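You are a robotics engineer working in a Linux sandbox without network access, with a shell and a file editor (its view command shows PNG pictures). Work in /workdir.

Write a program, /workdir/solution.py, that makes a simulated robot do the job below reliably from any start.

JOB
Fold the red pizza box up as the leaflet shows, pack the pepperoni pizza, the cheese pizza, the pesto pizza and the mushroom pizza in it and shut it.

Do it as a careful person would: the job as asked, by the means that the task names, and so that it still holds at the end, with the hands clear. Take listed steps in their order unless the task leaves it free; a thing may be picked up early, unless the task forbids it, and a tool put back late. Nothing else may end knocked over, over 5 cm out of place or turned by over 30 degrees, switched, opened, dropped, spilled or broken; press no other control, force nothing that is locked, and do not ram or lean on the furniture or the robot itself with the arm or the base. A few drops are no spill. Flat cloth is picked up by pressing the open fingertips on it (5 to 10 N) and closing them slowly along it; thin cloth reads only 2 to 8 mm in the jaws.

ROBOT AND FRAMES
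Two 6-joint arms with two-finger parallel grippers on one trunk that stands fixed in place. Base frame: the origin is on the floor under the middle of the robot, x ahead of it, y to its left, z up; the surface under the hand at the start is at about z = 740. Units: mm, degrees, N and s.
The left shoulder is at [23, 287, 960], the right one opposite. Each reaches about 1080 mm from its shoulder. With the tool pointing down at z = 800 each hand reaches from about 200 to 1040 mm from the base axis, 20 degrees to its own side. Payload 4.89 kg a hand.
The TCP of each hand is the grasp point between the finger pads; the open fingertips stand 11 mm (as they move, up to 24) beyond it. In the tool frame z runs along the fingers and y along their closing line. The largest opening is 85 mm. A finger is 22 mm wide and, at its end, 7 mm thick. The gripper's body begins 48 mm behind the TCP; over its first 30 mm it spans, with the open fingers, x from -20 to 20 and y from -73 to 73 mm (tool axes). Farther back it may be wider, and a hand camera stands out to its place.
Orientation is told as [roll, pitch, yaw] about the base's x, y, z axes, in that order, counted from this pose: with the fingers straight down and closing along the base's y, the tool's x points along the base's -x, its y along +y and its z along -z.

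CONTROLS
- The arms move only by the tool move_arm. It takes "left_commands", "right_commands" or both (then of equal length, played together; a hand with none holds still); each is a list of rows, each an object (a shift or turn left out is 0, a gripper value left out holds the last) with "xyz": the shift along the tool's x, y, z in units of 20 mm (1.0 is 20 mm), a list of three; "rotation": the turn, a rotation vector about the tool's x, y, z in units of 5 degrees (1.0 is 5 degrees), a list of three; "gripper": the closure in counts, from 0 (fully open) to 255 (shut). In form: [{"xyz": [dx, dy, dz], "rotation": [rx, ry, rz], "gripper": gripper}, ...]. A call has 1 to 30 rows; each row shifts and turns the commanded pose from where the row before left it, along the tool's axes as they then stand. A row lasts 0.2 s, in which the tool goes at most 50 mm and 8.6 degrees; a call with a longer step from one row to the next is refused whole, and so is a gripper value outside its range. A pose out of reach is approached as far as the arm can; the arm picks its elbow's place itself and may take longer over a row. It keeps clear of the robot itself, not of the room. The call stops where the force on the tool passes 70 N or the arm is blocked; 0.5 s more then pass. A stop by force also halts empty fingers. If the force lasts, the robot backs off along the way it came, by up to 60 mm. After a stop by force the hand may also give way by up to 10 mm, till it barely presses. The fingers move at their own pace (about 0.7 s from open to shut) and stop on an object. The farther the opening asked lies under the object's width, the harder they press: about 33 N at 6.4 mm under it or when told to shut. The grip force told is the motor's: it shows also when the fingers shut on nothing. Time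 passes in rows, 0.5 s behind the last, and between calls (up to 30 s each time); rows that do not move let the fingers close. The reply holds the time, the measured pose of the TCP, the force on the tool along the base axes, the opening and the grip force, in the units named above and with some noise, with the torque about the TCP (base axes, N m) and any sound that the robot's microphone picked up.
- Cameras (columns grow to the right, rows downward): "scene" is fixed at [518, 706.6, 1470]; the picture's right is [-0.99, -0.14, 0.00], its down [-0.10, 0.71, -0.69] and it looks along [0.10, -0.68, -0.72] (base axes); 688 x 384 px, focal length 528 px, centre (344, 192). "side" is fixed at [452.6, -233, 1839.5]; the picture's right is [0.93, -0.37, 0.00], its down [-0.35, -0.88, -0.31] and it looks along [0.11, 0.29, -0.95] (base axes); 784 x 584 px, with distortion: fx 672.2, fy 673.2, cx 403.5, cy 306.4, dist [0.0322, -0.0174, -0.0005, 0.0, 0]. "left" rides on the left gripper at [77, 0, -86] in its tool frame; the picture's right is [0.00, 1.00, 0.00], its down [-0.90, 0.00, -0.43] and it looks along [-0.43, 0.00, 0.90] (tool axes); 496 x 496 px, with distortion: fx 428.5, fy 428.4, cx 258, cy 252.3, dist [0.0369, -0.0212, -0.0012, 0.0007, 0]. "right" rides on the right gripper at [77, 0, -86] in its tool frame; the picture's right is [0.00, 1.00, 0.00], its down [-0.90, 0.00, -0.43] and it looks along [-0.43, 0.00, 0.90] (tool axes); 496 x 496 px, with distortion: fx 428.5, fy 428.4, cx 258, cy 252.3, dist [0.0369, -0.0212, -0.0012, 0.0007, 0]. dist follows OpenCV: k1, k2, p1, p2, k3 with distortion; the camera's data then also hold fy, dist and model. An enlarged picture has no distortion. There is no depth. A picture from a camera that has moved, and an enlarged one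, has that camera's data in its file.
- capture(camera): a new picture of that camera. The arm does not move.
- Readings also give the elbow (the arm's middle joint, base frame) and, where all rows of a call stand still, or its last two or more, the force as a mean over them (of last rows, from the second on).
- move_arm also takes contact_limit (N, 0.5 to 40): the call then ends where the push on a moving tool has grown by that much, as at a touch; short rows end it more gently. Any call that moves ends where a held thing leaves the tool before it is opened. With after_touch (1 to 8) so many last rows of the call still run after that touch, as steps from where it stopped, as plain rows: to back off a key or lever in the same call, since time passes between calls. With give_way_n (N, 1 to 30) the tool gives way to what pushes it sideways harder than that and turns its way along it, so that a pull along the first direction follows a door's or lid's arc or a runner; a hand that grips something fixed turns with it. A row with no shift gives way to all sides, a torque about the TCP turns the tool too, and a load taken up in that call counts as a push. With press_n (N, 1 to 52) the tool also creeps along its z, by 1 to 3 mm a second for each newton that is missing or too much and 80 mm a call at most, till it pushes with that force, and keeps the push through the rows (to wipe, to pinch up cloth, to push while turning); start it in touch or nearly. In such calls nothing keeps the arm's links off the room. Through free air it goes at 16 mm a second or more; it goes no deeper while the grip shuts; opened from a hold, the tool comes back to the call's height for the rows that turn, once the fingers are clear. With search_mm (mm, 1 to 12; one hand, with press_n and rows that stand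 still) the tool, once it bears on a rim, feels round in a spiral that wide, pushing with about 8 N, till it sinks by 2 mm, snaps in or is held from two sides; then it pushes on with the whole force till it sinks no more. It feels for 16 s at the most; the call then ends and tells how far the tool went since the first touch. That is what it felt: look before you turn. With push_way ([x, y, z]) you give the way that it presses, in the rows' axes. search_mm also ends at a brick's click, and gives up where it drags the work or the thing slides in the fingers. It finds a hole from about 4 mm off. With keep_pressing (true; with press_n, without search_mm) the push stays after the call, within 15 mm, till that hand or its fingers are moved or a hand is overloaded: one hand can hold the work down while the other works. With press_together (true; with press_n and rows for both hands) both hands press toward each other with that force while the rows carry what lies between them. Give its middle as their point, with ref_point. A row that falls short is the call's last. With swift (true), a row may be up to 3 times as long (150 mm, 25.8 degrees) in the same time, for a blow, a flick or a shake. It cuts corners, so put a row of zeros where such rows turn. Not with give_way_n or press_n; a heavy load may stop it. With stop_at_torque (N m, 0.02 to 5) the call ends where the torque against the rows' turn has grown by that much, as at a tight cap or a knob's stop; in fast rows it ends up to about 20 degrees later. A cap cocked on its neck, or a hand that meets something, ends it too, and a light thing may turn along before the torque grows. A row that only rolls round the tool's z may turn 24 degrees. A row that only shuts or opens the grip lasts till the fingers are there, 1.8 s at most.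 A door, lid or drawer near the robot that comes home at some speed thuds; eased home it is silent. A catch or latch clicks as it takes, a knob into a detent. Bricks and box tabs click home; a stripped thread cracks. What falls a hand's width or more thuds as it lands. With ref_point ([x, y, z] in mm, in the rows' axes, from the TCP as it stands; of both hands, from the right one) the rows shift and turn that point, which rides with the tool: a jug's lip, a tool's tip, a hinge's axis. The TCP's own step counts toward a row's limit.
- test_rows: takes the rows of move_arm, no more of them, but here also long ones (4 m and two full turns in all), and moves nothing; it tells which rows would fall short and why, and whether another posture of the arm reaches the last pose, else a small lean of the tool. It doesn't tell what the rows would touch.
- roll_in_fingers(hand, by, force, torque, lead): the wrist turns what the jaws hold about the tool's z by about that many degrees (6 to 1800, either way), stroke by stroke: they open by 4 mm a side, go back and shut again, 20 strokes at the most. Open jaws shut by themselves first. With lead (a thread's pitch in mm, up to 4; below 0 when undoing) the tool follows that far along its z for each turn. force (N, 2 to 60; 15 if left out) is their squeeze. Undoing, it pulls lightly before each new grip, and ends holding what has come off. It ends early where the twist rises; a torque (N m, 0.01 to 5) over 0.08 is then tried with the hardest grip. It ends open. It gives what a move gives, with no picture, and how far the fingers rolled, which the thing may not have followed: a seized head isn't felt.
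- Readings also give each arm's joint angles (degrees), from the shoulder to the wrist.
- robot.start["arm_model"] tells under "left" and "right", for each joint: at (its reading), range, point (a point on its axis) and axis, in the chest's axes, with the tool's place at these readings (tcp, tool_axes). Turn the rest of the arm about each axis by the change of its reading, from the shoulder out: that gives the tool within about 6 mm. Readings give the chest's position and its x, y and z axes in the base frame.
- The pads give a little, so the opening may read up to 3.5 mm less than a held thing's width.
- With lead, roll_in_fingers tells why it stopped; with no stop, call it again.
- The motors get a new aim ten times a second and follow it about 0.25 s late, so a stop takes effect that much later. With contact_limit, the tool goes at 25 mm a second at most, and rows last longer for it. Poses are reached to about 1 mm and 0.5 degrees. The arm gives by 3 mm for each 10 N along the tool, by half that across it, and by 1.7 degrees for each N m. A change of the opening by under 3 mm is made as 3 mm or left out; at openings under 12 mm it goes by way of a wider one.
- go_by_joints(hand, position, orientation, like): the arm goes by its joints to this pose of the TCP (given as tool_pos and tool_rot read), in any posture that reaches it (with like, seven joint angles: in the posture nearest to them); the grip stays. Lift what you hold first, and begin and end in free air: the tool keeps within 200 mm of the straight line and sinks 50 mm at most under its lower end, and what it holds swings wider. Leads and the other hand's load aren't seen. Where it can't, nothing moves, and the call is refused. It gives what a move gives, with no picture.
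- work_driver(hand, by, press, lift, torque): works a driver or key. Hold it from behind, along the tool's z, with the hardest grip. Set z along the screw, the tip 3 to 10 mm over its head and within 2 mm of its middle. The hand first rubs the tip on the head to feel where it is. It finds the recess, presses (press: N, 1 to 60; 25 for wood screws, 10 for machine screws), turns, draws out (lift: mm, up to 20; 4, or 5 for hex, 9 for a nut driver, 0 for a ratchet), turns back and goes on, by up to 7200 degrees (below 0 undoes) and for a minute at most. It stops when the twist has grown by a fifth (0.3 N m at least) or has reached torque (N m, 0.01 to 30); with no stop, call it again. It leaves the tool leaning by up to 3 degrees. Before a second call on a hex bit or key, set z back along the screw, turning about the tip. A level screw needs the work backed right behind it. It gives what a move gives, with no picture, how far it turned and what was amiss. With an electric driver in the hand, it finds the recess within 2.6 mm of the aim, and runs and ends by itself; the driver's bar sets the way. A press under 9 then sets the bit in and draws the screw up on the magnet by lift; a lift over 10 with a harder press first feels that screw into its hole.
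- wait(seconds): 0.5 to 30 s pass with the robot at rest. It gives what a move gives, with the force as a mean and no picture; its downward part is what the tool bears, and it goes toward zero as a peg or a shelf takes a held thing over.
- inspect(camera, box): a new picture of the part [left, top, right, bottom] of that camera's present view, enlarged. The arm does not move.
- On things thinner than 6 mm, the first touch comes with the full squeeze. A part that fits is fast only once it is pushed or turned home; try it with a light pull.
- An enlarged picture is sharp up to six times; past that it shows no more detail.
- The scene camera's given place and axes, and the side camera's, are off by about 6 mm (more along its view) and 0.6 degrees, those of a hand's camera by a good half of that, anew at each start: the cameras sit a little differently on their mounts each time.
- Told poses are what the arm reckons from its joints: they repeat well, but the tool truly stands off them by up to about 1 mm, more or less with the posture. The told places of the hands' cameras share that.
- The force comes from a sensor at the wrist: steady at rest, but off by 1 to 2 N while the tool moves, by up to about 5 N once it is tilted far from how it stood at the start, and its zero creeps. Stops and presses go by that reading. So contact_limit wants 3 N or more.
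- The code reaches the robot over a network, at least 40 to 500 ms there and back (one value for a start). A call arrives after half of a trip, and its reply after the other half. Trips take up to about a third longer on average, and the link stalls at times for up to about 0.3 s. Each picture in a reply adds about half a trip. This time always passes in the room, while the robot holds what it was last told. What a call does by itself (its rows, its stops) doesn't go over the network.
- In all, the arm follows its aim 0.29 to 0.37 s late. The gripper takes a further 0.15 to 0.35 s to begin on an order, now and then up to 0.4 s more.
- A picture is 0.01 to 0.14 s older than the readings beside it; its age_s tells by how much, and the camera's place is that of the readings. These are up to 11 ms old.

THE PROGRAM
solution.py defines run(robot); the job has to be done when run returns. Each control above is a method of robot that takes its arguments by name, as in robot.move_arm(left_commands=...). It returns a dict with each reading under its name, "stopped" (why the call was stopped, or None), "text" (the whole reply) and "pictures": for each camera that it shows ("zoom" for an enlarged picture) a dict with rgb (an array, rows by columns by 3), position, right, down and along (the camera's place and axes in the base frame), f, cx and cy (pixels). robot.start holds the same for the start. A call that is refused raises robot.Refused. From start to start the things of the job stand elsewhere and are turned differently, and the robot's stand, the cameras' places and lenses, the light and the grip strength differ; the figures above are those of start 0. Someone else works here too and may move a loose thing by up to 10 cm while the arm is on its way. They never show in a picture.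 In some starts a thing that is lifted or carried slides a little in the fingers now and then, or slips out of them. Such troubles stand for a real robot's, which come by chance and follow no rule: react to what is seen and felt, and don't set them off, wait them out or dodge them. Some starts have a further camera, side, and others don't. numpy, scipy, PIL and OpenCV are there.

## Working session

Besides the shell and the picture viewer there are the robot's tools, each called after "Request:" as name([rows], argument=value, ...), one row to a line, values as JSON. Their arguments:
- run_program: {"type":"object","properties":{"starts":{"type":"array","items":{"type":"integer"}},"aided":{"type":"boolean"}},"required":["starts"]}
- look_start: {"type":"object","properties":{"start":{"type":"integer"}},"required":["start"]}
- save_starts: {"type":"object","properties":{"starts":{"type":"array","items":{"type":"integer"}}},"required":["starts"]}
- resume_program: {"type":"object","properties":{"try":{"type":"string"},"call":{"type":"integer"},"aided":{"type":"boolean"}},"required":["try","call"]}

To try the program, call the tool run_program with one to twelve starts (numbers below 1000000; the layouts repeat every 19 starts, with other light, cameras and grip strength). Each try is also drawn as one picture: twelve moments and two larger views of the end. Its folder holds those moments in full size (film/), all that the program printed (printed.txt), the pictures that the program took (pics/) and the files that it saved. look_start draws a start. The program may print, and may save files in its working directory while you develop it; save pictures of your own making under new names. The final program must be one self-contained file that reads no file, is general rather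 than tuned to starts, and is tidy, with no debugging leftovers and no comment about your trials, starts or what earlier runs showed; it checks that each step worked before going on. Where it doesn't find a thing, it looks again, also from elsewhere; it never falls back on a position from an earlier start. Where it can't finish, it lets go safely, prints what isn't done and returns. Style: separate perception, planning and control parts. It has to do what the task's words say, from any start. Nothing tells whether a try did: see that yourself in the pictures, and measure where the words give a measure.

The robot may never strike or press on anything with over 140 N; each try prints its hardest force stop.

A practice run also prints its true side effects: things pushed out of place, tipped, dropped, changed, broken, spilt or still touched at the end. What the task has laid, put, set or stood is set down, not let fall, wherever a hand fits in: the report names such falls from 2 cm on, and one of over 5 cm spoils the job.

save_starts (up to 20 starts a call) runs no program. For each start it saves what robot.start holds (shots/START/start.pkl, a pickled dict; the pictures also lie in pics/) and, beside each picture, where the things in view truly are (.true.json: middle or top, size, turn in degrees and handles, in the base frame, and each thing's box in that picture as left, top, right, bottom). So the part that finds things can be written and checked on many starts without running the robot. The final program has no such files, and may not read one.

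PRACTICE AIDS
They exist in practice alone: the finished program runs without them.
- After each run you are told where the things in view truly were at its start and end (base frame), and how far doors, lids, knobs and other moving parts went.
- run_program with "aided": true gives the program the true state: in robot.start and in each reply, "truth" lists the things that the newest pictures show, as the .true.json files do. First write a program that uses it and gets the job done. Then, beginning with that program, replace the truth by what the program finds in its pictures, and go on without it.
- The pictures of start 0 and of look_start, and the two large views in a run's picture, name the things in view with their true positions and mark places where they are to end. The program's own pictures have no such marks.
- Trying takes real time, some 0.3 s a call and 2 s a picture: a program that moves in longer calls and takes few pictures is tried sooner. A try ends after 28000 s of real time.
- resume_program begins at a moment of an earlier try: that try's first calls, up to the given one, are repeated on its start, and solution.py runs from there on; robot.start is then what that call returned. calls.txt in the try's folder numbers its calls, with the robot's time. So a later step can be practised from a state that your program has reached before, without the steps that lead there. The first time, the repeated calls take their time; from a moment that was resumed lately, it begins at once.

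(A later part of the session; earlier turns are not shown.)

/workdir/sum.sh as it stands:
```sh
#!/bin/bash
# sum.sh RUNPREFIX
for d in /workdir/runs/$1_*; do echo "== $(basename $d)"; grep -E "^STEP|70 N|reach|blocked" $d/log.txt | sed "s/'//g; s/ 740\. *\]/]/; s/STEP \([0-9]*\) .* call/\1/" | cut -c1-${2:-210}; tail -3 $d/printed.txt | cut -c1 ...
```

Request:
run_program(starts=[1,2,3,4,5,6], aided=true)

```text
start 1: the program ran to its end; ended at 564 s after 195 calls; force stops 1, the hardest at 70 N; side effects: none; picture: runs/055_start1/film.png
truly, at the start (base frame, mm): red pizza box middle [525.0, 74.0, 741.0], turned -31.0 degrees; pepperoni pizza middle [573.0, -289.0, 753.0], turned 37.0 degrees; red pizza box inside top [526.0, 75.0, 743.0], turned -31.0 degrees; cheese pizza middle [643.0, -236.0, 753.0], turned 77.0 degrees; pesto pizza middle [520.0, -219.0, 753.0], turned 117.0 degrees; mushroom pizza middle [590.0, -166.0, 753.0], turned 157.0 degrees; red pizza box right side middle [613.0, 22.0, 741.0], turned to 0.0 degrees (shut 90.0, open 0.0); red pizza box right back ear middle [667.0, 114.0, 741.0], turned to 0.0 degrees (shut 90.0, open 0.0); red pizza box back wall middle [580.0, 166.0, 741.0], turned to -0.0 degrees (shut 90.0, open 0.0); red pizza box right front ear middle [558.0, -72.0, 741.0], turned to -0.0 degrees (shut 90.0, open 0.0); red pizza box front wall middle [471.0, -18.0, 741.0], turned to -0.0 degrees (shut 90.0, open 0.0); red pizza box right lid wing middle [713.0, 209.0, 741.0], turned to 0.0 degrees (shut 90.0, open 0.0); red pizza box wall top middle [458.0, -39.0, 741.0], turned to -0.0 degrees (shut 90.0, open 0.0); red pizza box left side middle [437.0, 126.0, 741.0], turned to 0.0 degrees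 (shut 90.0, open 0.0); red pizza box lid middle [632.0, 254.0, 741.0], turned to 0.0 degrees (shut 90.0, open 0.0); red pizza box left back ear middle [492.0, 218.0, 741.0], turned to 0.0 degrees (shut 90.0, open 0.0)
truly, at the end (base frame, mm): red pizza box middle [539.0, 131.0, 741.0], turned -1.0 degrees; pepperoni pizza middle [573.0, -289.0, 753.0], turned 37.0 degrees; red pizza box inside top [539.0, 133.0, 743.0], turned -1.0 degrees; cheese pizza middle [643.0, -236.0, 753.0], turned 77.0 degrees; pesto pizza middle [520.0, -219.0, 753.0], turned 117.0 degrees; mushroom pizza middle [590.0, -166.0, 753.0], turned 157.0 degrees; red pizza box left lid wing middle [449.0, 344.0, 742.0], turned to -0.0 degrees (shut 90.0, open 0.0); red pizza box left back ear middle [482.0, 215.0, 762.0], turned to 89.6 degrees (shut 90.0, open 0.0); red pizza box lid middle [541.0, 341.0, 742.0], turned to -0.0 degrees (shut 90.0, open 0.0); red pizza box back wall middle [540.0, 239.0, 742.0], turned to 0.0 degrees (shut 90.0, open 0.0); red pizza box left side middle [458.0, 132.0, 762.0], turned to 89.7 degrees (shut 90.0, open 0.0); red pizza box right back ear middle [598.0, 215.0, 762.0], turned to 87.3 degrees (shut 90.0, open 0.0); red pizza box lid flap middle [542.0, 438.0, 742.0], turned to 0.0 degrees (shut 90.0, open 0.0); red pizza box right lid wing middle [634.0, 342.0, 742.0], turned to -0.0 degrees (shut 90.0, open 0.0); pizza project tray middle [581.0, -227.0, 748.0], turned 37.0 degrees; red pizza box right side middle [621.0, 131.0, 762.0], turned to 89.7 degrees (shut 90.0, open 0.0)
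truly, parts that move: red pizza box right side turns from 90 (shut) to 0 (open) degrees: 0 at the start, 0 to 145.1 on the way, 89.7 at the end; red pizza box right back ear turns from 90 (shut) to 0 (open) degrees: 0 at the start, -25.5 to 147.4 on the way, 87.3 at the end; red pizza box back wall turns from 90 (shut) to 0 (open) degrees: -0 at the start, -0 to 0.5 on the way, 0 at the end; red pizza box right front ear turns from 90 (shut) to 0 (open) degrees: -0 at the start, -25.6 to 150.8 on the way, 89.5 at the end; red pizza box front wall turns from 90 (shut) to 0 (open) degrees: -0 at the start, -0 to 90.7 on the way, 89.3 at the end; red pizza box right lid wing turns from 90 (shut) to 0 (open) degrees: 0 at the start, 0 to 0 on the way, -0 at the end; red pizza box wall top turns from 90 (shut) to 0 (open) degrees: -0 at the start, -0 to 98 on the way, 93.9 at the end; red pizza box left side turns from 90 (shut) to 0 (open) degrees: 0 at the start, 0 to 146.3 on the way, 89.7 at the end
Not done: raising the back wall, folding the lid's wings, folding the lid's flap, packing the pizzas, shutting the lid; the arm was stopped (stopped in row 4 (left hand): the force on the tool passed its limit at 70 N (the readings are from after the stop); the commanded pose is now the measured one).

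start 2: the program ran to its end; ended at 52 s after 26 calls; force stops 1, the hardest at 70 N; side effects: none; picture: runs/055_start2/film.png
truly, at the start (base frame, mm): red pizza box middle [475.0, -31.0, 741.0], turned -51.0 degrees; pepperoni pizza middle [450.0, -464.0, 753.0], turned 18.0 degrees; red pizza box inside top [476.0, -30.0, 743.0], turned -51.0 degrees; cheese pizza middle [534.0, -438.0, 753.0], turned 58.0 degrees; pesto pizza middle [423.0, -381.0, 753.0], turned 98.0 degrees; mushroom pizza middle [507.0, -354.0, 753.0], turned 138.0 degrees; red pizza box back wall middle [558.0, 37.0, 741.0], turned to -0.0 degrees (shut 90.0, open 0.0); red pizza box right back ear middle [622.0, -43.0, 741.0], turned to 0.0 degrees (shut 90.0, open 0.0); pizza project tray middle [479.0, -409.0, 748.0], turned 18.0 degrees; red pizza box right side middle [539.0, -110.0, 741.0], turned to 0.0 degrees (shut 90.0, open 0.0); red pizza box lid middle [637.0, 101.0, 741.0], turned to 0.0 degrees (shut 90.0, open 0.0); red pizza box left back ear middle [493.0, 116.0, 741.0], turned to 0.0 degrees (shut 90.0, open 0.0); red pizza box right lid wing middle [698.0, 31.0, 741.0], turned to 0.0 degrees (shut 90.0, open 0.0); red pizza box left side middle [410.0, 49.0, 741.0], turned to 0.0 degrees (shut 90.0, open 0.0); red pizza box left lid wing middle [581.0, 175.0, 741.0], turned to 0.0 degrees (shut 90.0, open 0.0); red pizza box front wall middle [391.0, -98.0, 741.0], turned to -0.0 degrees (shut 90.0, open 0.0)
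truly, at the end (base frame, mm): red pizza box middle [493.0, -22.0, 742.0], turned -48.0 degrees; pepperoni pizza middle [450.0, -464.0, 753.0], turned 18.0 degrees; red pizza box inside top [494.0, -21.0, 743.0], turned -48.0 degrees; cheese pizza middle [534.0, -438.0, 753.0], turned 58.0 degrees; pesto pizza middle [423.0, -381.0, 753.0], turned 98.0 degrees; mushroom pizza middle [507.0, -354.0, 753.0], turned 138.0 degrees; red pizza box left back ear middle [504.0, 125.0, 742.0], turned to 0.3 degrees (shut 90.0, open 0.0); red pizza box right front ear middle [480.0, -171.0, 742.0], turned to 0.0 degrees (shut 90.0, open 0.0); red pizza box left lid wing middle [589.0, 189.0, 741.0], turned to -0.0 degrees (shut 90.0, open 0.0); red pizza box inner wall middle [378.0, -125.0, 742.0], turned to -0.0 degrees (shut 90.0, open 0.0); red pizza box wall top middle [396.0, -110.0, 742.0], turned to -0.0 degrees (shut 90.0, open 0.0); red pizza box front wall middle [413.0, -94.0, 742.0], turned to 0.0 degrees (shut 90.0, open 0.0); red pizza box back wall middle [573.0, 50.0, 741.0], turned to -0.0 degrees (shut 90.0, open 0.0); red pizza box lid middle [649.0, 118.0, 741.0], turned to 0.0 degrees (shut 90.0, open 0.0); red pizza box left side middle [425.0, 54.0, 742.0], turned to 0.0 degrees (shut 90.0, open 0.0); red pizza box right side middle [562.0, -98.0, 741.0], turned to -0.0 degrees (shut 90.0, open 0.0)
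truly, parts that move: red pizza box back wall turns from 90 (shut) to 0 (open) degrees: -0 at the start, -0 to -0 on the way, -0 at the end; red pizza box right back ear turns from 90 (shut) to 0 (open) degrees: 0 at the start, 0 to 0 on the way, 0 at the end; red pizza box right side turns from 90 (shut) to 0 (open) degrees: 0 at the start, 0 to 0 on the way, -0 at the end; red pizza box lid turns from 90 (shut) to 0 (open) degrees: 0 at the start, 0 to 0 on the way, 0 at the end; red pizza box left back ear turns from 90 (shut) to 0 (open) degrees: 0 at the start, 0 to 0.3 on the way, 0.3 at the end; red pizza box right lid wing turns from 90 (shut) to 0 (open) degrees: 0 at the start, 0 to 0 on the way, 0 at the end; red pizza box left side turns from 90 (shut) to 0 (open) degrees: 0 at the start, 0 to 0 on the way, 0 at the end; red pizza box left lid wing turns from 90 (shut) to 0 (open) degrees: 0 at the start, 0 to 0 on the way, -0 at the end
Not done: laying the box ready, folding the sides, folding the back ears, folding the front ears, rolling the front wall, locking the front wall, raising the back wall, folding the lid's wings, folding the lid's flap, packing the pizzas, shutting the lid; the arm was stopped (stopped in row 7 (right hand): the force on the tool passed its limit at 70 N (the readings are from after the stop); the commanded pose is now the measured one).

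start 3: the program ran to its end; ended at 989 s after 399 calls; force stops 0; side effects: none; picture: runs/055_start3/film.png
truly, at the start (base frame, mm): red pizza box middle [708.0, 80.0, 741.0], turned -15.0 degrees; pepperoni pizza middle [803.0, -313.0, 753.0], turned 124.0 degrees; red pizza box inside top [709.0, 81.0, 743.0], turned -15.0 degrees; cheese pizza middle [755.0, -239.0, 753.0], turned 164.0 degrees; pesto pizza middle [730.0, -361.0, 753.0], turned -156.0 degrees; mushroom pizza middle [681.0, -288.0, 753.0], turned -116.0 degrees; red pizza box left side middle [609.0, 106.0, 741.0], turned to 0.0 degrees (shut 90.0, open 0.0); red pizza box left back ear middle [637.0, 209.0, 741.0], turned to 0.0 degrees (shut 90.0, open 0.0); red pizza box left front ear middle [582.0, 1.0, 741.0], turned to -0.0 degrees (shut 90.0, open 0.0); pizza project tray middle [742.0, -300.0, 748.0], turned 124.0 degrees; red pizza box back wall middle [736.0, 183.0, 741.0], turned to -0.0 degrees (shut 90.0, open 0.0); red pizza box front wall middle [681.0, -24.0, 741.0], turned to -0.0 degrees (shut 90.0, open 0.0); red pizza box left lid wing middle [673.0, 308.0, 741.0], turned to 0.0 degrees (shut 90.0, open 0.0); red pizza box wall top middle [674.0, -47.0, 741.0], turned to -0.0 degrees (shut 90.0, open 0.0); red pizza box inner wall middle [668.0, -70.0, 741.0], turned to 0.0 degrees (shut 90.0, open 0.0); red pizza box lid middle [762.0, 282.0, 741.0], turned to 0.0 degrees (shut 90.0, open 0.0)
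truly, at the end (base frame, mm): red pizza box middle [597.0, 123.0, 741.0], turned 5.0 degrees; pepperoni pizza middle [625.0, 156.0, 751.0], turned 139.0 degrees; red pizza box inside top [597.0, 125.0, 743.0], turned 5.0 degrees; cheese pizza middle [561.0, 148.0, 751.0], turned -176.0 degrees; pesto pizza middle [629.0, 97.0, 751.0], turned -163.0 degrees; mushroom pizza middle [667.0, -269.0, 753.0], turned -104.0 degrees; red pizza box lid flap middle [575.0, 367.0, 885.0], turned to 55.3 degrees (shut 90.0, open 0.0); pizza project tray middle [758.0, -276.0, 748.0], turned 140.0 degrees; red pizza box left lid wing middle [505.0, 290.0, 832.0], turned to 91.7 degrees (shut 90.0, open 0.0); red pizza box lid middle [581.0, 305.0, 818.0], turned to -0.8 degrees (shut 90.0, open 0.0); red pizza box right lid wing middle [657.0, 304.0, 832.0], turned to 93.1 degrees (shut 90.0, open 0.0); red pizza box wall top middle [604.0, 40.0, 782.0], turned to 92.1 degrees (shut 90.0, open 0.0); red pizza box front wall middle [605.0, 36.0, 762.0], turned to 89.3 degrees (shut 90.0, open 0.0); red pizza box right front ear middle [660.0, 45.0, 762.0], turned to 89.5 degrees (shut 90.0, open 0.0); red pizza box inner wall middle [604.0, 44.0, 762.0], turned to 87.0 degrees (shut 90.0, open 0.0); red pizza box left back ear middle [531.0, 201.0, 762.0], turned to 89.7 degrees (shut 90.0, open 0.0)
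truly, parts that move: red pizza box left side turns from 90 (shut) to 0 (open) degrees: 0 at the start, 0 to 146.3 on the way, 89.5 at the end; red pizza box left back ear turns from 90 (shut) to 0 (open) degrees: 0 at the start, -27.9 to 151.9 on the way, 89.7 at the end; red pizza box left front ear turns from 90 (shut) to 0 (open) degrees: -0 at the start, -27.9 to 150 on the way, 89.5 at the end; red pizza box back wall turns from 90 (shut) to 0 (open) degrees: -0 at the start, -0 to 90.6 on the way, 39.2 at the end; red pizza box front wall turns from 90 (shut) to 0 (open) degrees: -0 at the start, -0 to 91.4 on the way, 89.3 at the end; red pizza box left lid wing turns from 90 (shut) to 0 (open) degrees: 0 at the start, -0.1 to 154.3 on the way, 91.7 at the end; red pizza box wall top turns from 90 (shut) to 0 (open) degrees: -0 at the start, -0 to 97.9 on the way, 92.1 at the end; red pizza box inner wall turns from 90 (shut) to 0 (open) degrees: 0 at the start, 0 to 110.1 on the way, 87 at the end
Not done: packing the pizzas, shutting the lid; the mushroom pizza could not be packed.

start 4: the program ran to its end; ended at 424 s after 152 calls; force stops 0; side effects: none; picture: runs/055_start4/film.png
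truly, at the start (base frame, mm): red pizza box middle [659.0, 80.0, 741.0], turned -84.0 degrees; pepperoni pizza middle [767.0, -308.0, 753.0], turned 42.0 degrees; red pizza box inside top [661.0, 80.0, 743.0], turned -84.0 degrees; cheese pizza middle [833.0, -250.0, 753.0], turned 82.0 degrees; pesto pizza middle [709.0, -243.0, 753.0], turned 122.0 degrees; mushroom pizza middle [774.0, -184.0, 753.0], turned 162.0 degrees; red pizza box left front ear middle [541.0, 170.0, 741.0], turned to -0.0 degrees (shut 90.0, open 0.0); red pizza box left side middle [649.0, 181.0, 741.0], turned to 0.0 degrees (shut 90.0, open 0.0); red pizza box front wall middle [552.0, 69.0, 741.0], turned to -0.0 degrees (shut 90.0, open 0.0); red pizza box wall top middle [529.0, 67.0, 741.0], turned to 0.0 degrees (shut 90.0, open 0.0); red pizza box inner wall middle [505.0, 64.0, 741.0], turned to 0.0 degrees (shut 90.0, open 0.0); pizza project tray middle [771.0, -246.0, 748.0], turned 42.0 degrees; red pizza box left back ear middle [755.0, 191.0, 741.0], turned to 0.0 degrees (shut 90.0, open 0.0); red pizza box right front ear middle [561.0, -33.0, 741.0], turned to -0.0 degrees (shut 90.0, open 0.0); red pizza box right side middle [669.0, -22.0, 741.0], turned to 0.0 degrees (shut 90.0, open 0.0); red pizza box back wall middle [766.0, 90.0, 741.0], turned to -0.0 degrees (shut 90.0, open 0.0)
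truly, at the end (base frame, mm): red pizza box middle [603.0, 40.0, 741.0], turned -1.0 degrees; pepperoni pizza middle [767.0, -308.0, 753.0], turned 42.0 degrees; red pizza box inside top [603.0, 41.0, 743.0], turned -1.0 degrees; cheese pizza middle [833.0, -250.0, 753.0], turned 82.0 degrees; pesto pizza middle [709.0, -243.0, 753.0], turned 122.0 degrees; mushroom pizza middle [774.0, -184.0, 753.0], turned 162.0 degrees; red pizza box inner wall middle [601.0, -54.0, 793.0], turned to 32.1 degrees (shut 90.0, open 0.0); red pizza box wall top middle [600.0, -71.0, 777.0], turned to 57.1 degrees (shut 90.0, open 0.0); red pizza box right front ear middle [658.0, -46.0, 764.0], turned to 87.3 degrees (shut 90.0, open 0.0); red pizza box right side middle [686.0, 38.0, 762.0], turned to 85.0 degrees (shut 90.0, open 0.0); red pizza box front wall middle [600.0, -60.0, 758.0], turned to 52.0 degrees (shut 90.0, open 0.0); red pizza box left front ear middle [544.0, -43.0, 763.0], turned to 88.1 degrees (shut 90.0, open 0.0); red pizza box left side middle [520.0, 42.0, 762.0], turned to 87.1 degrees (shut 90.0, open 0.0); red pizza box right back ear middle [665.0, 122.0, 764.0], turned to 88.7 degrees (shut 90.0, open 0.0); red pizza box left back ear middle [545.0, 124.0, 763.0], turned to 91.2 degrees (shut 90.0, open 0.0); red pizza box back wall middle [605.0, 147.0, 742.0], turned to 0.1 degrees (shut 90.0, open 0.0)
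truly, parts that move: red pizza box left front ear turns from 90 (shut) to 0 (open) degrees: -0 at the start, -27.9 to 151.1 on the way, 88.1 at the end; red pizza box left side turns from 90 (shut) to 0 (open) degrees: 0 at the start, 0 to 146.3 on the way, 87.1 at the end; red pizza box front wall turns from 90 (shut) to 0 (open) degrees: -0 at the start, -0 to 90.7 on the way, 52 at the end; red pizza box wall top turns from 90 (shut) to 0 (open) degrees: 0 at the start, 0 to 98.2 on the way, 57.1 at the end; red pizza box inner wall turns from 90 (shut) to 0 (open) degrees: 0 at the start, 0 to 59 on the way, 32.1 at the end; red pizza box left back ear turns from 90 (shut) to 0 (open) degrees: 0 at the start, -27.9 to 153.9 on the way, 91.2 at the end; red pizza box right front ear turns from 90 (shut) to 0 (open) degrees: -0 at the start, -20 to 148.7 on the way, 87.3 at the end; red pizza box right side turns from 90 (shut) to 0 (open) degrees: 0 at the start, 0 to 143.1 on the way, 85 at the end
Not done: rolling the front wall, locking the front wall, raising the back wall, folding the lid's wings, folding the lid's flap, packing the pizzas, shutting the lid; the box is not to be made out.

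start 5: the program ran to its end; ended at 53 s after 26 calls; force stops 1, the hardest at 70 N; side effects: none; picture: runs/055_start5/film.png
truly, at the start (base frame, mm): red pizza box middle [417.0, 113.0, 741.0], turned -33.0 degrees; pepperoni pizza middle [382.0, -188.0, 753.0], turned -86.0 degrees; red pizza box inside top [418.0, 114.0, 743.0], turned -33.0 degrees; cheese pizza middle [388.0, -276.0, 753.0], turned -46.0 degrees; pesto pizza middle [470.0, -183.0, 753.0], turned -6.0 degrees; mushroom pizza middle [476.0, -271.0, 753.0], turned 34.0 degrees; pizza box leaflet middle [858.0, 82.0, 873.0], turned -94.0 degrees; red pizza box right lid wing middle [610.0, 239.0, 741.0], turned to 0.0 degrees (shut 90.0, open 0.0); red pizza box right back ear middle [560.0, 146.0, 741.0], turned to 0.0 degrees (shut 90.0, open 0.0); red pizza box lid middle [531.0, 288.0, 741.0], turned to 0.0 degrees (shut 90.0, open 0.0); red pizza box lid flap middle [585.0, 369.0, 741.0], turned to 0.0 degrees (shut 90.0, open 0.0); red pizza box back wall middle [476.0, 202.0, 741.0], turned to -0.0 degrees (shut 90.0, open 0.0); red pizza box right side middle [502.0, 57.0, 741.0], turned to 0.0 degrees (shut 90.0, open 0.0); red pizza box left lid wing middle [455.0, 341.0, 741.0], turned to 0.0 degrees (shut 90.0, open 0.0); pizza project tray middle [429.0, -229.0, 748.0], turned -86.0 degrees; red pizza box left back ear middle [390.0, 258.0, 741.0], turned to 0.0 degrees (shut 90.0, open 0.0)
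truly, at the end (base frame, mm): red pizza box middle [454.0, 118.0, 742.0], turned -29.0 degrees; pepperoni pizza middle [382.0, -188.0, 753.0], turned -86.0 degrees; red pizza box inside top [455.0, 119.0, 743.0], turned -29.0 degrees; cheese pizza middle [388.0, -276.0, 753.0], turned -46.0 degrees; pesto pizza middle [470.0, -183.0, 753.0], turned -6.0 degrees; mushroom pizza middle [476.0, -271.0, 753.0], turned 34.0 degrees; red pizza box right back ear middle [595.0, 161.0, 742.0], turned to 0.2 degrees (shut 90.0, open 0.0); red pizza box left front ear middle [312.0, 72.0, 742.0], turned to -0.0 degrees (shut 90.0, open 0.0); red pizza box right lid wing middle [639.0, 257.0, 741.0], turned to 0.0 degrees (shut 90.0, open 0.0); red pizza box inner wall middle [379.0, -17.0, 742.0], turned to 0.0 degrees (shut 90.0, open 0.0); red pizza box wall top middle [390.0, 3.0, 741.0], turned to 0.0 degrees (shut 90.0, open 0.0); red pizza box front wall middle [402.0, 24.0, 742.0], turned to -0.0 degrees (shut 90.0, open 0.0); red pizza box back wall middle [507.0, 211.0, 741.0], turned to 0.0 degrees (shut 90.0, open 0.0); red pizza box lid middle [556.0, 300.0, 741.0], turned to 0.0 degrees (shut 90.0, open 0.0); red pizza box right side middle [543.0, 68.0, 742.0], turned to -0.0 degrees (shut 90.0, open 0.0); red pizza box left side middle [365.0, 168.0, 742.0], turned to 0.1 degrees (shut 90.0, open 0.0)
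truly, parts that move: red pizza box right lid wing turns from 90 (shut) to 0 (open) degrees: 0 at the start, 0 to 0 on the way, 0 at the end; red pizza box right back ear turns from 90 (shut) to 0 (open) degrees: 0 at the start, 0 to 0.2 on the way, 0.2 at the end; red pizza box lid turns from 90 (shut) to 0 (open) degrees: 0 at the start, 0 to 0 on the way, 0 at the end; red pizza box lid flap turns from 90 (shut) to 0 (open) degrees: 0 at the start, 0 to 0 on the way, 0 at the end; red pizza box back wall turns from 90 (shut) to 0 (open) degrees: -0 at the start, -0 to -0 on the way, 0 at the end; red pizza box right side turns from 90 (shut) to 0 (open) degrees: 0 at the start, 0 to 0 on the way, -0 at the end; red pizza box left lid wing turns from 90 (shut) to 0 (open) degrees: 0 at the start, 0 to 0 on the way, 0 at the end; red pizza box left back ear turns from 90 (shut) to 0 (open) degrees: 0 at the start, 0 to 0 on the way, 0 at the end
Not done: laying the box ready, folding the sides, folding the back ears, folding the front ears, rolling the front wall, locking the front wall, raising the back wall, folding the lid's wings, folding the lid's flap, packing the pizzas, shutting the lid; the arm was stopped (stopped in row 10 (right hand): the force on the tool passed its limit at 70 N (the readings are from after the stop); the commanded pose is now the measured one).

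start 6: the program ran to its end; ended at 466 s after 160 calls; force stops 0; side effects: none; picture: runs/055_start6/film.png
truly, at the start (base frame, mm): red pizza box middle [708.0, 99.0, 741.0], turned 46.0 degrees; pepperoni pizza middle [784.0, -296.0, 753.0], turned 158.0 degrees; red pizza box inside top [707.0, 100.0, 743.0], turned 46.0 degrees; cheese pizza middle [702.0, -264.0, 753.0], turned -162.0 degrees; pesto pizza middle [752.0, -378.0, 753.0], turned -121.0 degrees; mushroom pizza middle [670.0, -346.0, 753.0], turned -82.0 degrees; red pizza box left back ear middle [560.0, 101.0, 741.0], turned to 0.0 degrees (shut 90.0, open 0.0); red pizza box left side middle [637.0, 26.0, 741.0], turned to 0.0 degrees (shut 90.0, open 0.0); pizza project tray middle [727.0, -321.0, 748.0], turned 158.0 degrees; red pizza box back wall middle [631.0, 174.0, 741.0], turned to -0.0 degrees (shut 90.0, open 0.0); red pizza box left lid wing middle [491.0, 181.0, 741.0], turned to 0.0 degrees (shut 90.0, open 0.0); red pizza box left front ear middle [715.0, -50.0, 741.0], turned to -0.0 degrees (shut 90.0, open 0.0); red pizza box lid middle [558.0, 245.0, 741.0], turned to 0.0 degrees (shut 90.0, open 0.0); red pizza box front wall middle [785.0, 24.0, 741.0], turned to -0.0 degrees (shut 90.0, open 0.0); red pizza box wall top middle [802.0, 8.0, 741.0], turned to -0.0 degrees (shut 90.0, open 0.0); red pizza box right back ear middle [703.0, 247.0, 741.0], turned to 0.0 degrees (shut 90.0, open 0.0)
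truly, at the end (base frame, mm): red pizza box middle [602.0, 40.0, 741.0], turned 0.0 degrees; pepperoni pizza middle [784.0, -296.0, 753.0], turned 158.0 degrees; red pizza box inside top [602.0, 42.0, 743.0], turned 0.0 degrees; cheese pizza middle [702.0, -264.0, 753.0], turned -162.0 degrees; pesto pizza middle [752.0, -378.0, 753.0], turned -121.0 degrees; mushroom pizza middle [670.0, -346.0, 753.0], turned -82.0 degrees; red pizza box inner wall middle [603.0, -54.0, 793.0], turned to 32.5 degrees (shut 90.0, open 0.0); red pizza box wall top middle [603.0, -71.0, 777.0], turned to 57.1 degrees (shut 90.0, open 0.0); red pizza box right front ear middle [660.0, -44.0, 764.0], turned to 87.3 degrees (shut 90.0, open 0.0); red pizza box front wall middle [603.0, -59.0, 758.0], turned to 52.1 degrees (shut 90.0, open 0.0); red pizza box right side middle [685.0, 41.0, 762.0], turned to 85.1 degrees (shut 90.0, open 0.0); red pizza box left front ear middle [546.0, -44.0, 763.0], turned to 88.3 degrees (shut 90.0, open 0.0); red pizza box left side middle [520.0, 39.0, 762.0], turned to 87.7 degrees (shut 90.0, open 0.0); red pizza box right back ear middle [661.0, 124.0, 764.0], turned to 88.5 degrees (shut 90.0, open 0.0); red pizza box left back ear middle [542.0, 123.0, 763.0], turned to 88.4 degrees (shut 90.0, open 0.0); red pizza box back wall middle [601.0, 147.0, 742.0], turned to 0.1 degrees (shut 90.0, open 0.0)
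truly, parts that move: red pizza box left back ear turns from 90 (shut) to 0 (open) degrees: 0 at the start, -31.6 to 149.5 on the way, 88.4 at the end; red pizza box left side turns from 90 (shut) to 0 (open) degrees: 0 at the start, 0 to 147.3 on the way, 87.7 at the end; red pizza box back wall turns from 90 (shut) to 0 (open) degrees: -0 at the start, -0 to 0.5 on the way, 0.1 at the end; red pizza box left lid wing turns from 90 (shut) to 0 (open) degrees: 0 at the start, 0 to 0 on the way, -0 at the end; red pizza box left front ear turns from 90 (shut) to 0 (open) degrees: -0 at the start, -31.7 to 151.3 on the way, 88.3 at the end; red pizza box lid turns from 90 (shut) to 0 (open) degrees: 0 at the start, -0.4 to 0 on the way, -0.2 at the end; red pizza box front wall turns from 90 (shut) to 0 (open) degrees: -0 at the start, -0 to 90.7 on the way, 52.1 at the end; red pizza box wall top turns from 90 (shut) to 0 (open) degrees: -0 at the start, -0 to 98.2 on the way, 57.1 at the end
Not done: rolling the front wall, locking the front wall, raising the back wall, folding the lid's wings, folding the lid's flap, packing the pizzas, shutting the lid; the box is not to be made out.
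```

```bash
cd /workdir && ./sum.sh 055 150
```

```text
== 055_start1
0 0 t 0.0 [525.  74.] -30.5 {}
1 53 t 110.8 [538.2 129. ] 0.0 {}
2 82 t 208.2 [539.4 129.4] -0.3 {rs: 86, rbe: -11, rfe: -11, ls: 87, lbe: -13, lfe: -13}
3 95 t 259.7 [539.6 129.4] -0.3 {rs: 82, rbe: 88, rfe: -11, ls: 83, lbe: 90, lfe: -13}
4 119 t 341.6 [539.4 129.4] -0.5 {rs: 82, rbe: 87, rfe: 90, ls: 84, lbe: 90, lfe: 90}
5 156 t 460.3 [539.2 129.8] -0.7 {rs: 86, rbe: 87, rfe: 88, fw: 52, wt: 57, ls: 87, lbe: 90, iw: 32, lfe: 88}
6 174 t 503.6 [538.6 131.4] -0.3 {rs: 90, rbe: 87, rfe: 90, fw: 89, wt: 94, ls: 90, lbe: 90, iw: 85, lfe: 90}
   # stopped in row 4 (left hand): the force on the tool passed its limit at 70 N (the readings are from after the stop); the commanded pose is now th
Not done: raising the back wall, folding the lid's wings, folding the lid's flap, packing the pizzas, shutting the lid; the arm was stopped (stopped in row 4 (left hand): the force on the tool passed its limit at 70 N (the readings are from after the stop); the commanded pose is now the measured one
== 055_start2
0 0 t 0.0 [474.8 -30.6] -50.9 {}
   # stopped in row 7 (right hand): the force on the tool passed its limit at 70 N (the readings are from after the stop); the commanded pose is now t
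Not done: laying the box ready, folding the sides, folding the back ears, folding the front ears, rolling the front wall, locking the front wall, raising the back wall, folding the lid's wings, folding the lid's flap, packing the pizzas, shutting the lid; the arm was stopped (stopped in row 7 (right
== 055_start3
0 0 t 0.0 [708.2  79.7] -15.1 {}
1 53 t 100.2 [602.6  40.6] -0.3 {}
2 83 t 193.8 [603.6  41. ] -0.2 {ls: 87, lbe: -13, lfe: -13, rs: 86, rfe: -10, rbe: -10}
3 96 t 243.1 [603.4  40.6] -0.3 {ls: 83, lbe: 90, lfe: -13, rs: 82, rfe: -10, rbe: 88}
4 118 t 316.1 [603.4  40.6] -0.3 {ls: 84, lbe: 90, lfe: 89, rs: 82, rfe: 89, rbe: 88}
5 143 t 398.4 [603.6  40.4] -0.3 {ls: 87, lbe: 90, lfe: 88, fw: 52, wt: 57, iw: 31, rs: 86, rfe: 87, rbe: 88}
6 162 t 438.3 [603.6  43.2] -0.3 {ls: 89, lbe: 90, lfe: 90, fw: 89, wt: 93, iw: 86, rs: 89, rfe: 90, rbe: 88}
7 202 t 549.7 [602.4  41.8] -1.2 {ls: 89, lbe: 90, lfe: 90, bw: 42, fw: 89, wt: 92, iw: 86, rs: 89, rfe: 90, rbe: 88}
8 250 t 674.2 [603.4  41.4] -1.0 {ls: 89, lbe: 90, lfe: 90, bw: 42, fw: 89, lw: 154, wt: 92, iw: 87, lid: -1, rs: 89, rfe: 90, rbe: 88, rw: 156}
9 259 t 696.6 [603.   41.2] -1.4 {ls: 89, lbe: 90, lfe: 90, bw: 41, fw: 89, lw: 92, wt: 92, iw: 87, rs: 89, rfe: 90, rbe: 88, rw: 93, flap: 55}
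Not done: packing the pizzas, shutting the lid; the mushroom pizza could not be packed.
== 055_start4
0 0 t 0.0 [659.   79.6] -84.4 {}
1 54 t 108.6 [602.8  40.6] -0.8 {}
2 83 t 200.2 [603.4  40.6] -0.3 {lfe: -13, ls: 87, lbe: -13, rfe: -8, rs: 85, rbe: -8}
3 96 t 249.2 [604.4  40.2] -1.2 {lfe: -13, ls: 82, lbe: 91, rfe: -8, rs: 80, rbe: 89}
4 119 t 323.7 [603.6  40.4] -1.0 {lfe: 90, ls: 83, lbe: 91, rfe: 88, rs: 81, rbe: 89}
Not done: rolling the front wall, locking the front wall, raising the back wall, folding the lid's wings, folding the lid's flap, packing the pizzas, shutting the lid; the box is not to be made out.
== 055_start5
0 0 t 0.0 [416.8 112.7] -33.2 {}
   # stopped in row 10 (right hand): the force on the tool passed its limit at 70 N (the readings are from after the stop); the commanded pose is now 
Not done: laying the box ready, folding the sides, folding the back ears, folding the front ears, rolling the front wall, locking the front wall, raising the back wall, folding the lid's wings, folding the lid's flap, packing the pizzas, shutting the lid; the arm was stopped (stopped in row 10 (righ
== 055_start6
0 0 t 0.0 [708.   99.3] 45.7 {}
1 53 t 109.3 [602.8  40.2] 0.7 {}
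2 83 t 206.8 [603.8  40.2] 0.7 {lbe: -15, ls: 87, lfe: -15, rbe: -8, rs: 85, rfe: -8}
3 96 t 258.5 [603.2  40.2] 0.7 {lbe: 89, ls: 83, lfe: -15, rbe: 89, rs: 81, rfe: -8}
4 118 t 333.7 [602.8  40.2] 0.7 {lbe: 88, ls: 84, lfe: 90, rbe: 89, rs: 81, rfe: 89}
Not done: rolling the front wall, locking the front wall, raising the back wall, folding the lid's wings, folding the lid's flap, packing the pizzas, shutting the lid; the box is not to be made out.
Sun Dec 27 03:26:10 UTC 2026
```

```bash
cd /workdir && f() { cat runs/$1/log.txt | grep -v "changed by as much" | sed "s/'//g" | cut -c1-200; }; f 055_start1 | tail -12; f 055_start2 | tail -7; f 055_start5 | tail -6;  f 055_start4 | tail -14; f 055_start3 | sed -n '/STEP 9/,$p' | head -100
```

```text
   172 press_wall_top r [  2.8 -79.5  49.4] [-0.  -0.7  0.6] 0.0  box [-2.3 -3.1] 0.2
   # heard: click, click
   173 press_wall_top r [  2.2 -78.3  42.5] [-3.1 -0.9 35.4] 0.0 {rs: 90, wt: 94, ls: 90, iw: 85} box [-2.3 -3.1] 0.2
   174 press_wall_top r [  3.1 -78.7  68.7] [-0.  -1.1  0.6] 0.0  box [-2.5 -3.3] 0.3
STEP 6 raising the back wall call 174 t 503.6 [538.6 131.4 740. ] -0.3 {rs: 90, rbe: 87, rfe: 90, fw: 89, wt: 94, ls: 90, lbe: 90, iw: 85, lfe: 90}
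 FIT look err [ 0.3 -0.7] -0.2 {rs: (92.6, 89.7), ls: (95.2, 89.7)} sp [0.4 0.1 0.1 0.6 0.7] [148] 
   182 touch r [ 0.3 67.5  9. ] [-0.   0.2  0.8] 0.0  box [-0.3  0.7] 0.2
 FIT look err [-0.6  1.3] -0.2 {bw: (2.5, 0.4), lid: (-3.0, None), rs: (92.8, 89.7), ls: (95.4, 89.7)} sp [0.3 0.2 0.1 1.5 1.9 0.6 0.7] [160] 
   188 lift l [-127.   184.7    6.2] [ 0.2  3.6 -0. ] 0.0  box [ 0.6 -1.3] 0.2
   189 touch l [-126.5  185.2    0.5] [-0.7  0.2  0.4] 0.0  box [ 0.6 -1.3] 0.2
   # stopped in row 4 (left hand): the force on the tool passed its limit at 70 N (the readings are from after the stop); the commanded pose is now the measured one
   190 lift l [-120.9  183.3    0.3] [-0.3 -0.5  1. ] 0.0  box [ 1.  -1.1] 0.1
 FIT slide err [0.6 1.9] 0.2  sp [0.3 0.2 0.1] [39] 
   20 slide l [-124.5  150.4   10.2] [0.4 0.6 0.4] 0.0 r [ 103.6 -153.3   10.2] [-0.   0.5  0.3] 0.0  box [-0.6 -1.3] 0.0
   21 touch l [-124.2  150.2    0. ] [ 0.8 -0.5  1.5] 0.0  box [-0.6 -1.3] 0.0
   22 touch r [ 103.6 -153.     0. ] [-0.2  0.3  0.9] 0.0  box [-0.6 -1.3] 0.0
   23 slide l [-106.8  140.    -0.3] [-3.2  0.5  6.4] 0.0 r [  92.5 -142.4    0. ] [ 1.3 -4.   7. ] 0.0  box [-0.4 -1.2] -0.1
   # stopped in row 7 (right hand): the force on the tool passed its limit at 70 N (the readings are from after the stop); the commanded pose is now the measured one
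   24 slide l [-105.7  138.4   -0.1] [ 0.1 -0.1  2. ] 0.0 r [  94.5 -142.7   -0.2] [-0.5  0.   1.8] 0.0  box [ 4.2 19.1] 2.8
   20 slide l [126.5 147.6   9.7] [0.6 0.1 0.3] 0.0 r [-102.3 -155.8   10. ] [0.  0.3 0. ] 0.0  box [0.1 1. ] -0.0
   21 touch l [126.5 147.6   0.2] [-0.6  0.6  1.6] 0.0  box [0.1 1. ] -0.0
   22 touch r [-102.6 -155.9   -0.2] [-0.1  0.1  1. ] 0.0  box [0.1 1. ] -0.0
   23 slide l [106.4 138.2   0.3] [3.  1.7 5.5] 0.0 r [ -91.8 -144.2   -0.2] [-1.8 -3.2  7. ] 0.0  box [0.1 1. ] -0.0
   # stopped in row 10 (right hand): the force on the tool passed its limit at 70 N (the readings are from after the stop); the commanded pose is now the measured one
   24 slide l [108.7 137.9   0.2] [0.1 0.9 2.1] 0.0 r [ -89.5 -142.6   -0.3] [-1.   0.1  2. ] 0.0  box [28.6 25.7] 3.9
   120 roll_front_wall r [115.2 -45.6  98.1] [-1.6  0.6  0.2] 0.0 {rs: 85} box [ 0.6 -0.5] 0.2
   121 roll_front_wall r [-112.9  -45.1   97.8] [-1.7  0.4  0.3] 0.0 {ls: 87} box [ 0.6 -0.5] 0.2
   126 lift r [   0.6 -190.2    4.8] [-1.1  1.  -0.4] 0.0  box [ 0.6 -0.5] 0.2
   127 touch r [   1.1 -190.4   -0.3] [-0.4 -0.4  1.8] 0.0  box [ 0.6 -0.5] 0.2
   128 lift r [  -0.7 -184.2   -0.2] [ 0.7 -7.1  2.5] 0.0  box [ 0.6 -0.5] 0.2
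   130 lift r [  -0.5 -144.    58.5] [ 1.2 -3.5 -0.6] 0.0 {fw: 46, wt: 10, iw: 8} box [ 0.6 -0.1] 0.0
   131 lift r [   0.3 -152.7   75.1] [ 0.4 -1.3  0.2] 0.0 {fw: 20, wt: 1, iw: 0} box [ 0.8 -0.1] -0.2
   132 roll_front_wall r [  -0.2 -190.4  150. ] [ 0.3  0.1 -0.2] 0.0  box [ 0.8 -0.3] -0.0
 FIT look err [-0.3  0.4] -0.1 {fw: (18.3, 19.5), rs: (89.3, 85.0), ls: (87.6, 87.1)} sp [ 0.5  0.2  0.2  0.9  0.7 15. ] [74] 
   139 roll_front_wall r [  0.7 -56.8  18.1] [1.6 6.2 5.1] 0.0 {ls: 90, fw: 90, wt: 98, iw: 57, rfe: 90, rs: 91} box [ 0.3 -0.4] 0.1
   141 roll_front_wall r [  0.4 -70.  108.3] [-0.1 -0.1 -0.4] 0.0 {ls: 87, fw: 52, wt: 57, iw: 32, rfe: 87, rs: 85} box [ 0.3 -0.6] 0.1
 FIT look err [-0.6 -3.8] -0.2 {fw: (59.7, 52.1), rs: (89.7, 85.0), ls: (104.4, 87.1)} sp [ 0.3  3.4  0.1  5.8  0.4 15. ] [103] 
 FIT look err [-1.  -2.9] -0.2 {fw: (58.0, 52.1), rs: (89.1, 85.0), ls: (96.0, 87.1)} sp [ 0.2  1.7  0.1  3.1  0.4 15. ] [106, 92] 
 FIT look err [-0.6  3.5] -0.2 {fw: (45.6, 52.1), rs: (89.6, 85.0), ls: (104.4, 87.1)} sp [ 0.2  0.7  0.1  1.4  0.3 15. ] [112, 100, 104] 
STEP 9 packing the pizzas call 259 t 696.6 [603.   41.2 740. ] -1.4 {ls: 89, lbe: 90, lfe: 90, bw: 41, fw: 89, lw: 92, wt: 92, iw: 87, rs: 89, rfe: 90, rbe: 88, rw: 93, flap: 55}
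 FIT look err [-0.9  0.6] -0.6  sp [0.1 0.1 0.1] [119] 
   270 pick r [ 205.2 -350.2   24.3] [-0.3 -0.2  0.1] 68.4  box [ 0.9 -0.6] 0.6
   271 touch r [ 205.3 -350.2    5. ] [-0.5 -0.4  0.5] 68.4  box [ 0.9 -0.6] 0.6
   272 pick r [ 205.3 -350.2    5. ] [-0.4 -0.3  0.6] 56.3  box [ 0.9 -0.6] 0.6
   273 pick r [ 205.3 -350.2    5.3] [-0.4 -0.3  0.9] 51.9  box [ 0.9 -0.6] 0.6
   274 pack_pizza r [ 205.1 -350.4   26.8] [-0.6  0.1 -0.1] 51.9  box [ 0.9 -0.6] 0.6
   275 pack_pizza r [  29.2 -139.5   26.6] [-0.6 -0.6  0. ] 51.9  box [ 1.  -0.4] 0.4
   276 pack_pizza r [  29.6 -139.3   47.8] [-0.7 -0.2 -0.1] 51.9  box [ 1.  -0.4] 0.4
   277 pack_pizza r [30.6 34.3 47.1] [-0.3 -0.7 -0.1] 51.9  box [ 1.  -0.4] 0.4
   278 set_down r [31.1 33.8 16.9] [-0.7 -0.   0. ] 51.9  box [ 1.  -0.4] 0.4
   279 touch r [31.4 34.   3.4] [-1.  -0.4  1.4] 51.9  box [ 1.  -0.4] 0.4
   280 set_down r [31.3 34.   3.4] [-0.8 -0.3  0.4] 64.1  box [ 1.  -0.4] 0.4
   281 set_down r [30.3 32.9 72.5] [-0.7 -0.5  0.3] 64.1  box [ 1.  -0.4] 0.4
 FIT look err [-0.6  0.8] -0.6  sp [0.1 0.1 0.1] [127] 
 FIT look err [-0.7  0.8] -0.6  sp [0.2 0.1 0.1] [116] 
   290 pick r [ 158.5 -276.2   24.1] [-0.5 -0.2  0.2] 67.9  box [ 0.8 -0.7] 0.4
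   291 touch r [ 158.2 -276.1    5. ] [-0.8 -0.5  0.4] 67.9  box [ 0.8 -0.7] 0.4
   292 pick r [ 158.3 -276.2    4.9] [-0.7 -0.5  0.4] 56.0  box [ 0.8 -0.7] 0.4
   293 pick r [ 158.3 -276.2    5. ] [-0.7 -0.5  0.6] 51.6  box [ 0.8 -0.7] 0.4
   294 pack_pizza r [ 158.1 -276.2   26.9] [-0.5 -0.3  0.3] 51.6  box [ 0.8 -0.7] 0.4
   295 pack_pizza r [ -32.5 -139.7   26.5] [-0.6 -0.1 -0.2] 51.6  box [ 0.8 -0.7] 0.4
   296 pack_pizza r [ -32.5 -139.7   47.4] [-0.7 -0.6 -0.1] 51.6  box [ 0.8 -0.7] 0.4
   297 pack_pizza r [-31.8  34.   47. ] [-0.6 -0.6  0.1] 51.6  box [ 0.8 -0.7] 0.4
   298 set_down r [-31.6  34.   17. ] [-0.6 -0.3  0.2] 51.6  box [ 0.8 -0.7] 0.4
   299 touch r [-31.6  33.8   3.2] [-0.8 -0.3  1.2] 51.6  box [ 0.8 -0.7] 0.4
   300 set_down r [-31.6  33.8   3.3] [-0.6 -0.1  0.5] 64.4  box [ 0.8 -0.7] 0.4
   301 set_down r [-31.5  33.9  72.4] [-0.9 -0.3  0.2] 64.4  box [ 0.8 -0.7] 0.4
 FIT look err [-1.1  0.8] -0.6  sp [0.1 0.1 0.1] [116] 
 FIT look err [-0.7  0.9] -0.6  sp [0.1 0.1 0.1] [123] 
   310 pick r [ 133.7 -399.7   23.5] [-0.5 -0.4  0.2] 68.4  box [ 0.7 -0.9] 0.6
   311 touch r [ 133.9 -399.6    3.5] [-1.   0.   0.4] 68.4  box [ 0.7 -0.9] 0.6
   312 pick r [ 133.8 -399.6    3.5] [-0.8 -0.1  0.4] 56.3  box [ 0.7 -0.9] 0.6
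   313 pick r [ 133.8 -399.6    3.5] [-0.8 -0.1  0.4] 51.3  box [ 0.7 -0.9] 0.6
   314 pack_pizza r [ 133.6 -399.6   25.9] [-0.6 -0.1  0.1] 51.3  box [ 0.7 -0.9] 0.6
   315 pack_pizza r [  29.3 -139.9   26.3] [-0.6 -0.4  0.1] 51.3  box [ 0.8 -0.7] 0.5
   316 pack_pizza r [  29.5 -139.6   47.6] [-0.8 -0.1  0.1] 51.3  box [ 0.8 -0.7] 0.5
   317 pack_pizza r [  24.9 -112.6   47.6] [-0.7 -0.8  0.5] 51.3 {bw: 39} box [-6.6 79.7] 6.6
   318 set_down r [  25.1 -111.9   38.7] [-11.2  -7.5  44.1] 52.5  box [-6.6 80.3] 6.7
   319 touch r [  26.5 -111.8   39.5] [-1.5 -1.4  5.3] 52.5  box [-6.6 80.7] 6.6
   320 touch r [  26.4 -112.    39.6] [-0.3 -0.6  1.3] 52.5  box [-6.6 80.7] 6.6
   321 touch r [  26.5 -112.    39.6] [-0.7  0.   0.5] 52.5  box [-6.6 80.7] 6.6
   322 set_down r [  26.4 -112.    39.6] [-0.5 -0.2  0.2] 64.1  box [-6.6 80.7] 6.6
   323 set_down r [  24.5 -113.3   72.1] [-1.1 -0.2  0.3] 64.1  box [-6.6 80.7] 6.6
 FIT look err [-1.1  0.6] -0.0  sp [0.1 0.2 0.1] [83] 
   328 pick r [  26.7 -118.2   20. ] [-0.8 -0.1  0.3] 67.9  box [ 1.  -0.7] 0.1
   329 touch r [  27.  -118.3   -0.1] [-0.9 -0.1  0.2] 67.9  box [ 1.  -0.7] 0.1
   330 pick r [  27.  -118.3   -0.2] [-0.7 -0.2  0.3] 56.0  box [ 1.  -0.7] 0.1
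   331 pick r [  26.9 -118.2   -0.1] [-0.7 -0.1  0.5] 51.9  box [ 1.  -0.7] 0.1
   332 pack_pizza r [  26.7 -118.1   47.5] [-0.8 -0.4  0. ] 51.9  box [ 1.  -0.7] 0.1
   333 pack_pizza r [ 29.5 -29.1  47. ] [-0.8 -0.3  0.1] 51.9  box [ 1.  -0.7] 0.1
   334 set_down r [ 30.1 -29.1  16.2] [-0.6 -0.2  0.4] 51.9  box [ 1.  -0.7] 0.1
   335 touch r [ 30.1 -29.2   3.1] [-0.7 -0.1  0.9] 51.9  box [ 1.  -0.7] 0.1
   336 set_down r [ 30.1 -29.2   3.1] [-0.7  0.   0.5] 64.7  box [ 1.  -0.7] 0.1
   337 set_down r [ 29.9 -29.1  72.5] [-0.8 -0.3  0.1] 64.7  box [ 1.  -0.7] 0.1
 FIT look err [-1.3  0.7] 0.1  sp [0.1 0.1 0.1] [112] 
 FIT look err [-1.   0.8] 0.1  sp [0.1 0.1 0.1] [115] 
   346 pick r [  35.7 -393.6   23.4] [-0.6 -0.2  0.3] 68.4  box [ 1.1 -0.8] -0.1
   347 touch r [  35.7 -393.3    7.4] [-0.8 -0.2  0.3] 68.4  box [ 1.1 -0.8] -0.1
   348 pick r [  35.8 -393.3    7.8] [-0.8 -0.3  0.1] 68.4  box [ 1.1 -0.8] -0.1
   349 pick r [  34.8 -394.3   74.9] [-1.1 -0.2  0.4] 68.4  box [ 1.1 -0.8] -0.1
 FIT look err [-0.8  0.7] 0.1  sp [0.1 0.1 0.1] [115] 
   354 pick r [  34.9 -394.6   24.3] [-0.5 -0.2  0.1] 68.4  box [ 0.9 -0.7] -0.2
   355 touch r [  35.  -394.4    8.3] [-0.6  0.3  1. ] 68.4  box [ 0.9 -0.7] -0.2
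   356 pick r [  34.9 -394.4    8.4] [-0.7  0.1  0.9] 68.4  box [ 0.9 -0.7] -0.2
   357 pick r [  34.7 -393.3   74.7] [-1.2 -0.3  0.3] 68.4  box [ 0.9 -0.7] -0.2
 FIT look err [-0.7  0.8] 0.0  sp [0.1 0.1 0.1] [114] 
   362 pick r [  34.9 -393.4   23.7] [-0.7 -0.1  0.2] 68.4  box [ 0.9 -0.7] -0.1
   363 touch r [  35.1 -393.2    4.2] [-0.7 -0.2  0.1] 68.4  box [ 0.9 -0.7] -0.1
   364 pick r [  35.1 -393.     4.4] [-1.   0.6  0.8] 57.1  box [ 0.9 -0.7] -0.1
   365 pick r [  34.8 -393.2    4.5] [-0.9 -0.3  0.7] 56.0  box [ 0.9 -0.7] -0.1
   366 pick r [  34.8 -393.2    4.5] [-0.9 -0.2  0.4] 68.4  box [ 0.9 -0.7] -0.1
   367 pick r [  34.8 -392.9   74.2] [-1.3 -0.   0.4] 68.4  box [ 0.9 -0.7] -0.1
 FIT look err [-1.   0.7] 0.0  sp [0.1 0.1 0.1] [112] 
   372 pick r [  35.8 -393.1   23.9] [-0.5 -0.2  0.2] 68.4  box [ 1.1 -0.7] -0.1
   373 touch r [  35.6 -393.     4. ] [-0.7 -0.3  0.3] 68.4  box [ 1.1 -0.7] -0.1
   374 pick r [  35.6 -393.     4. ] [-1.1 -0.4  0.4] 58.3  box [ 1.1 -0.7] -0.1
   375 pick r [  35.5 -392.9    4.3] [-1.5  0.2  2.9] 56.0  box [ 1.1 -0.7] -0.1
   376 pick r [  35.4 -392.9    4.4] [-1.  -0.2  0.3] 68.4  box [ 1.1 -0.7] -0.1
   377 pick r [  35.6 -392.8   73.9] [-1.2 -0.1  0.4] 68.4  box [ 1.1 -0.7] -0.1
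 FIT look err [-1.2  0.6] 0.0  sp [0.1 0.1 0.1] [122] 
   382 pick r [  35.7 -393.1   22.8] [-0.5  0.   0.1] 68.4  box [ 1.3 -0.6] -0.1
   383 touch r [  35.7 -393.1    2.9] [-0.8  0.   0.5] 68.4  box [ 1.3 -0.6] -0.1
   384 pick r [  35.6 -393.     2.9] [-1.1 -0.2  0.7] 58.3  box [ 1.3 -0.6] -0.1
   385 pick r [  35.5 -392.9    3.4] [-0.8  0.1  0.5] 56.3  box [ 1.3 -0.6] -0.1
   386 pick r [  35.5 -392.9    3.4] [-0.8 -0.   0.4] 68.4  box [ 1.3 -0.6] -0.1
   387 pick r [  35.6 -392.7   73.2] [-1.2 -0.   0.5] 68.4  box [ 1.3 -0.6] -0.1
 FIT look err [-0.9  0.7] 0.0  sp [0.1 0.1 0.1] [121] 
   392 pick r [  35.1 -393.5   22.3] [-0.5 -0.2  0.2] 68.4  box [ 1.  -0.6] -0.1
   393 touch r [  35.1 -393.3    2.6] [-0.8 -0.3  0.5] 68.4  box [ 1.  -0.6] -0.1
   394 pick r [  35.2 -393.3    2.6] [-0.6 -0.3  0.4] 56.3  box [ 1.  -0.6] -0.1
   395 pick r [  35.2 -393.6    2.8] [-0.7 -0.1  0.4] 56.0  box [ 1.  -0.6] -0.1
   396 pick r [  35.2 -393.6    2.8] [-0.7 -0.1  0.4] 68.4  box [ 1.  -0.6] -0.1
   397 pick r [  34.8 -393.4   73.1] [-1.1 -0.1  0.3] 68.4  box [ 1.  -0.6] -0.1
```

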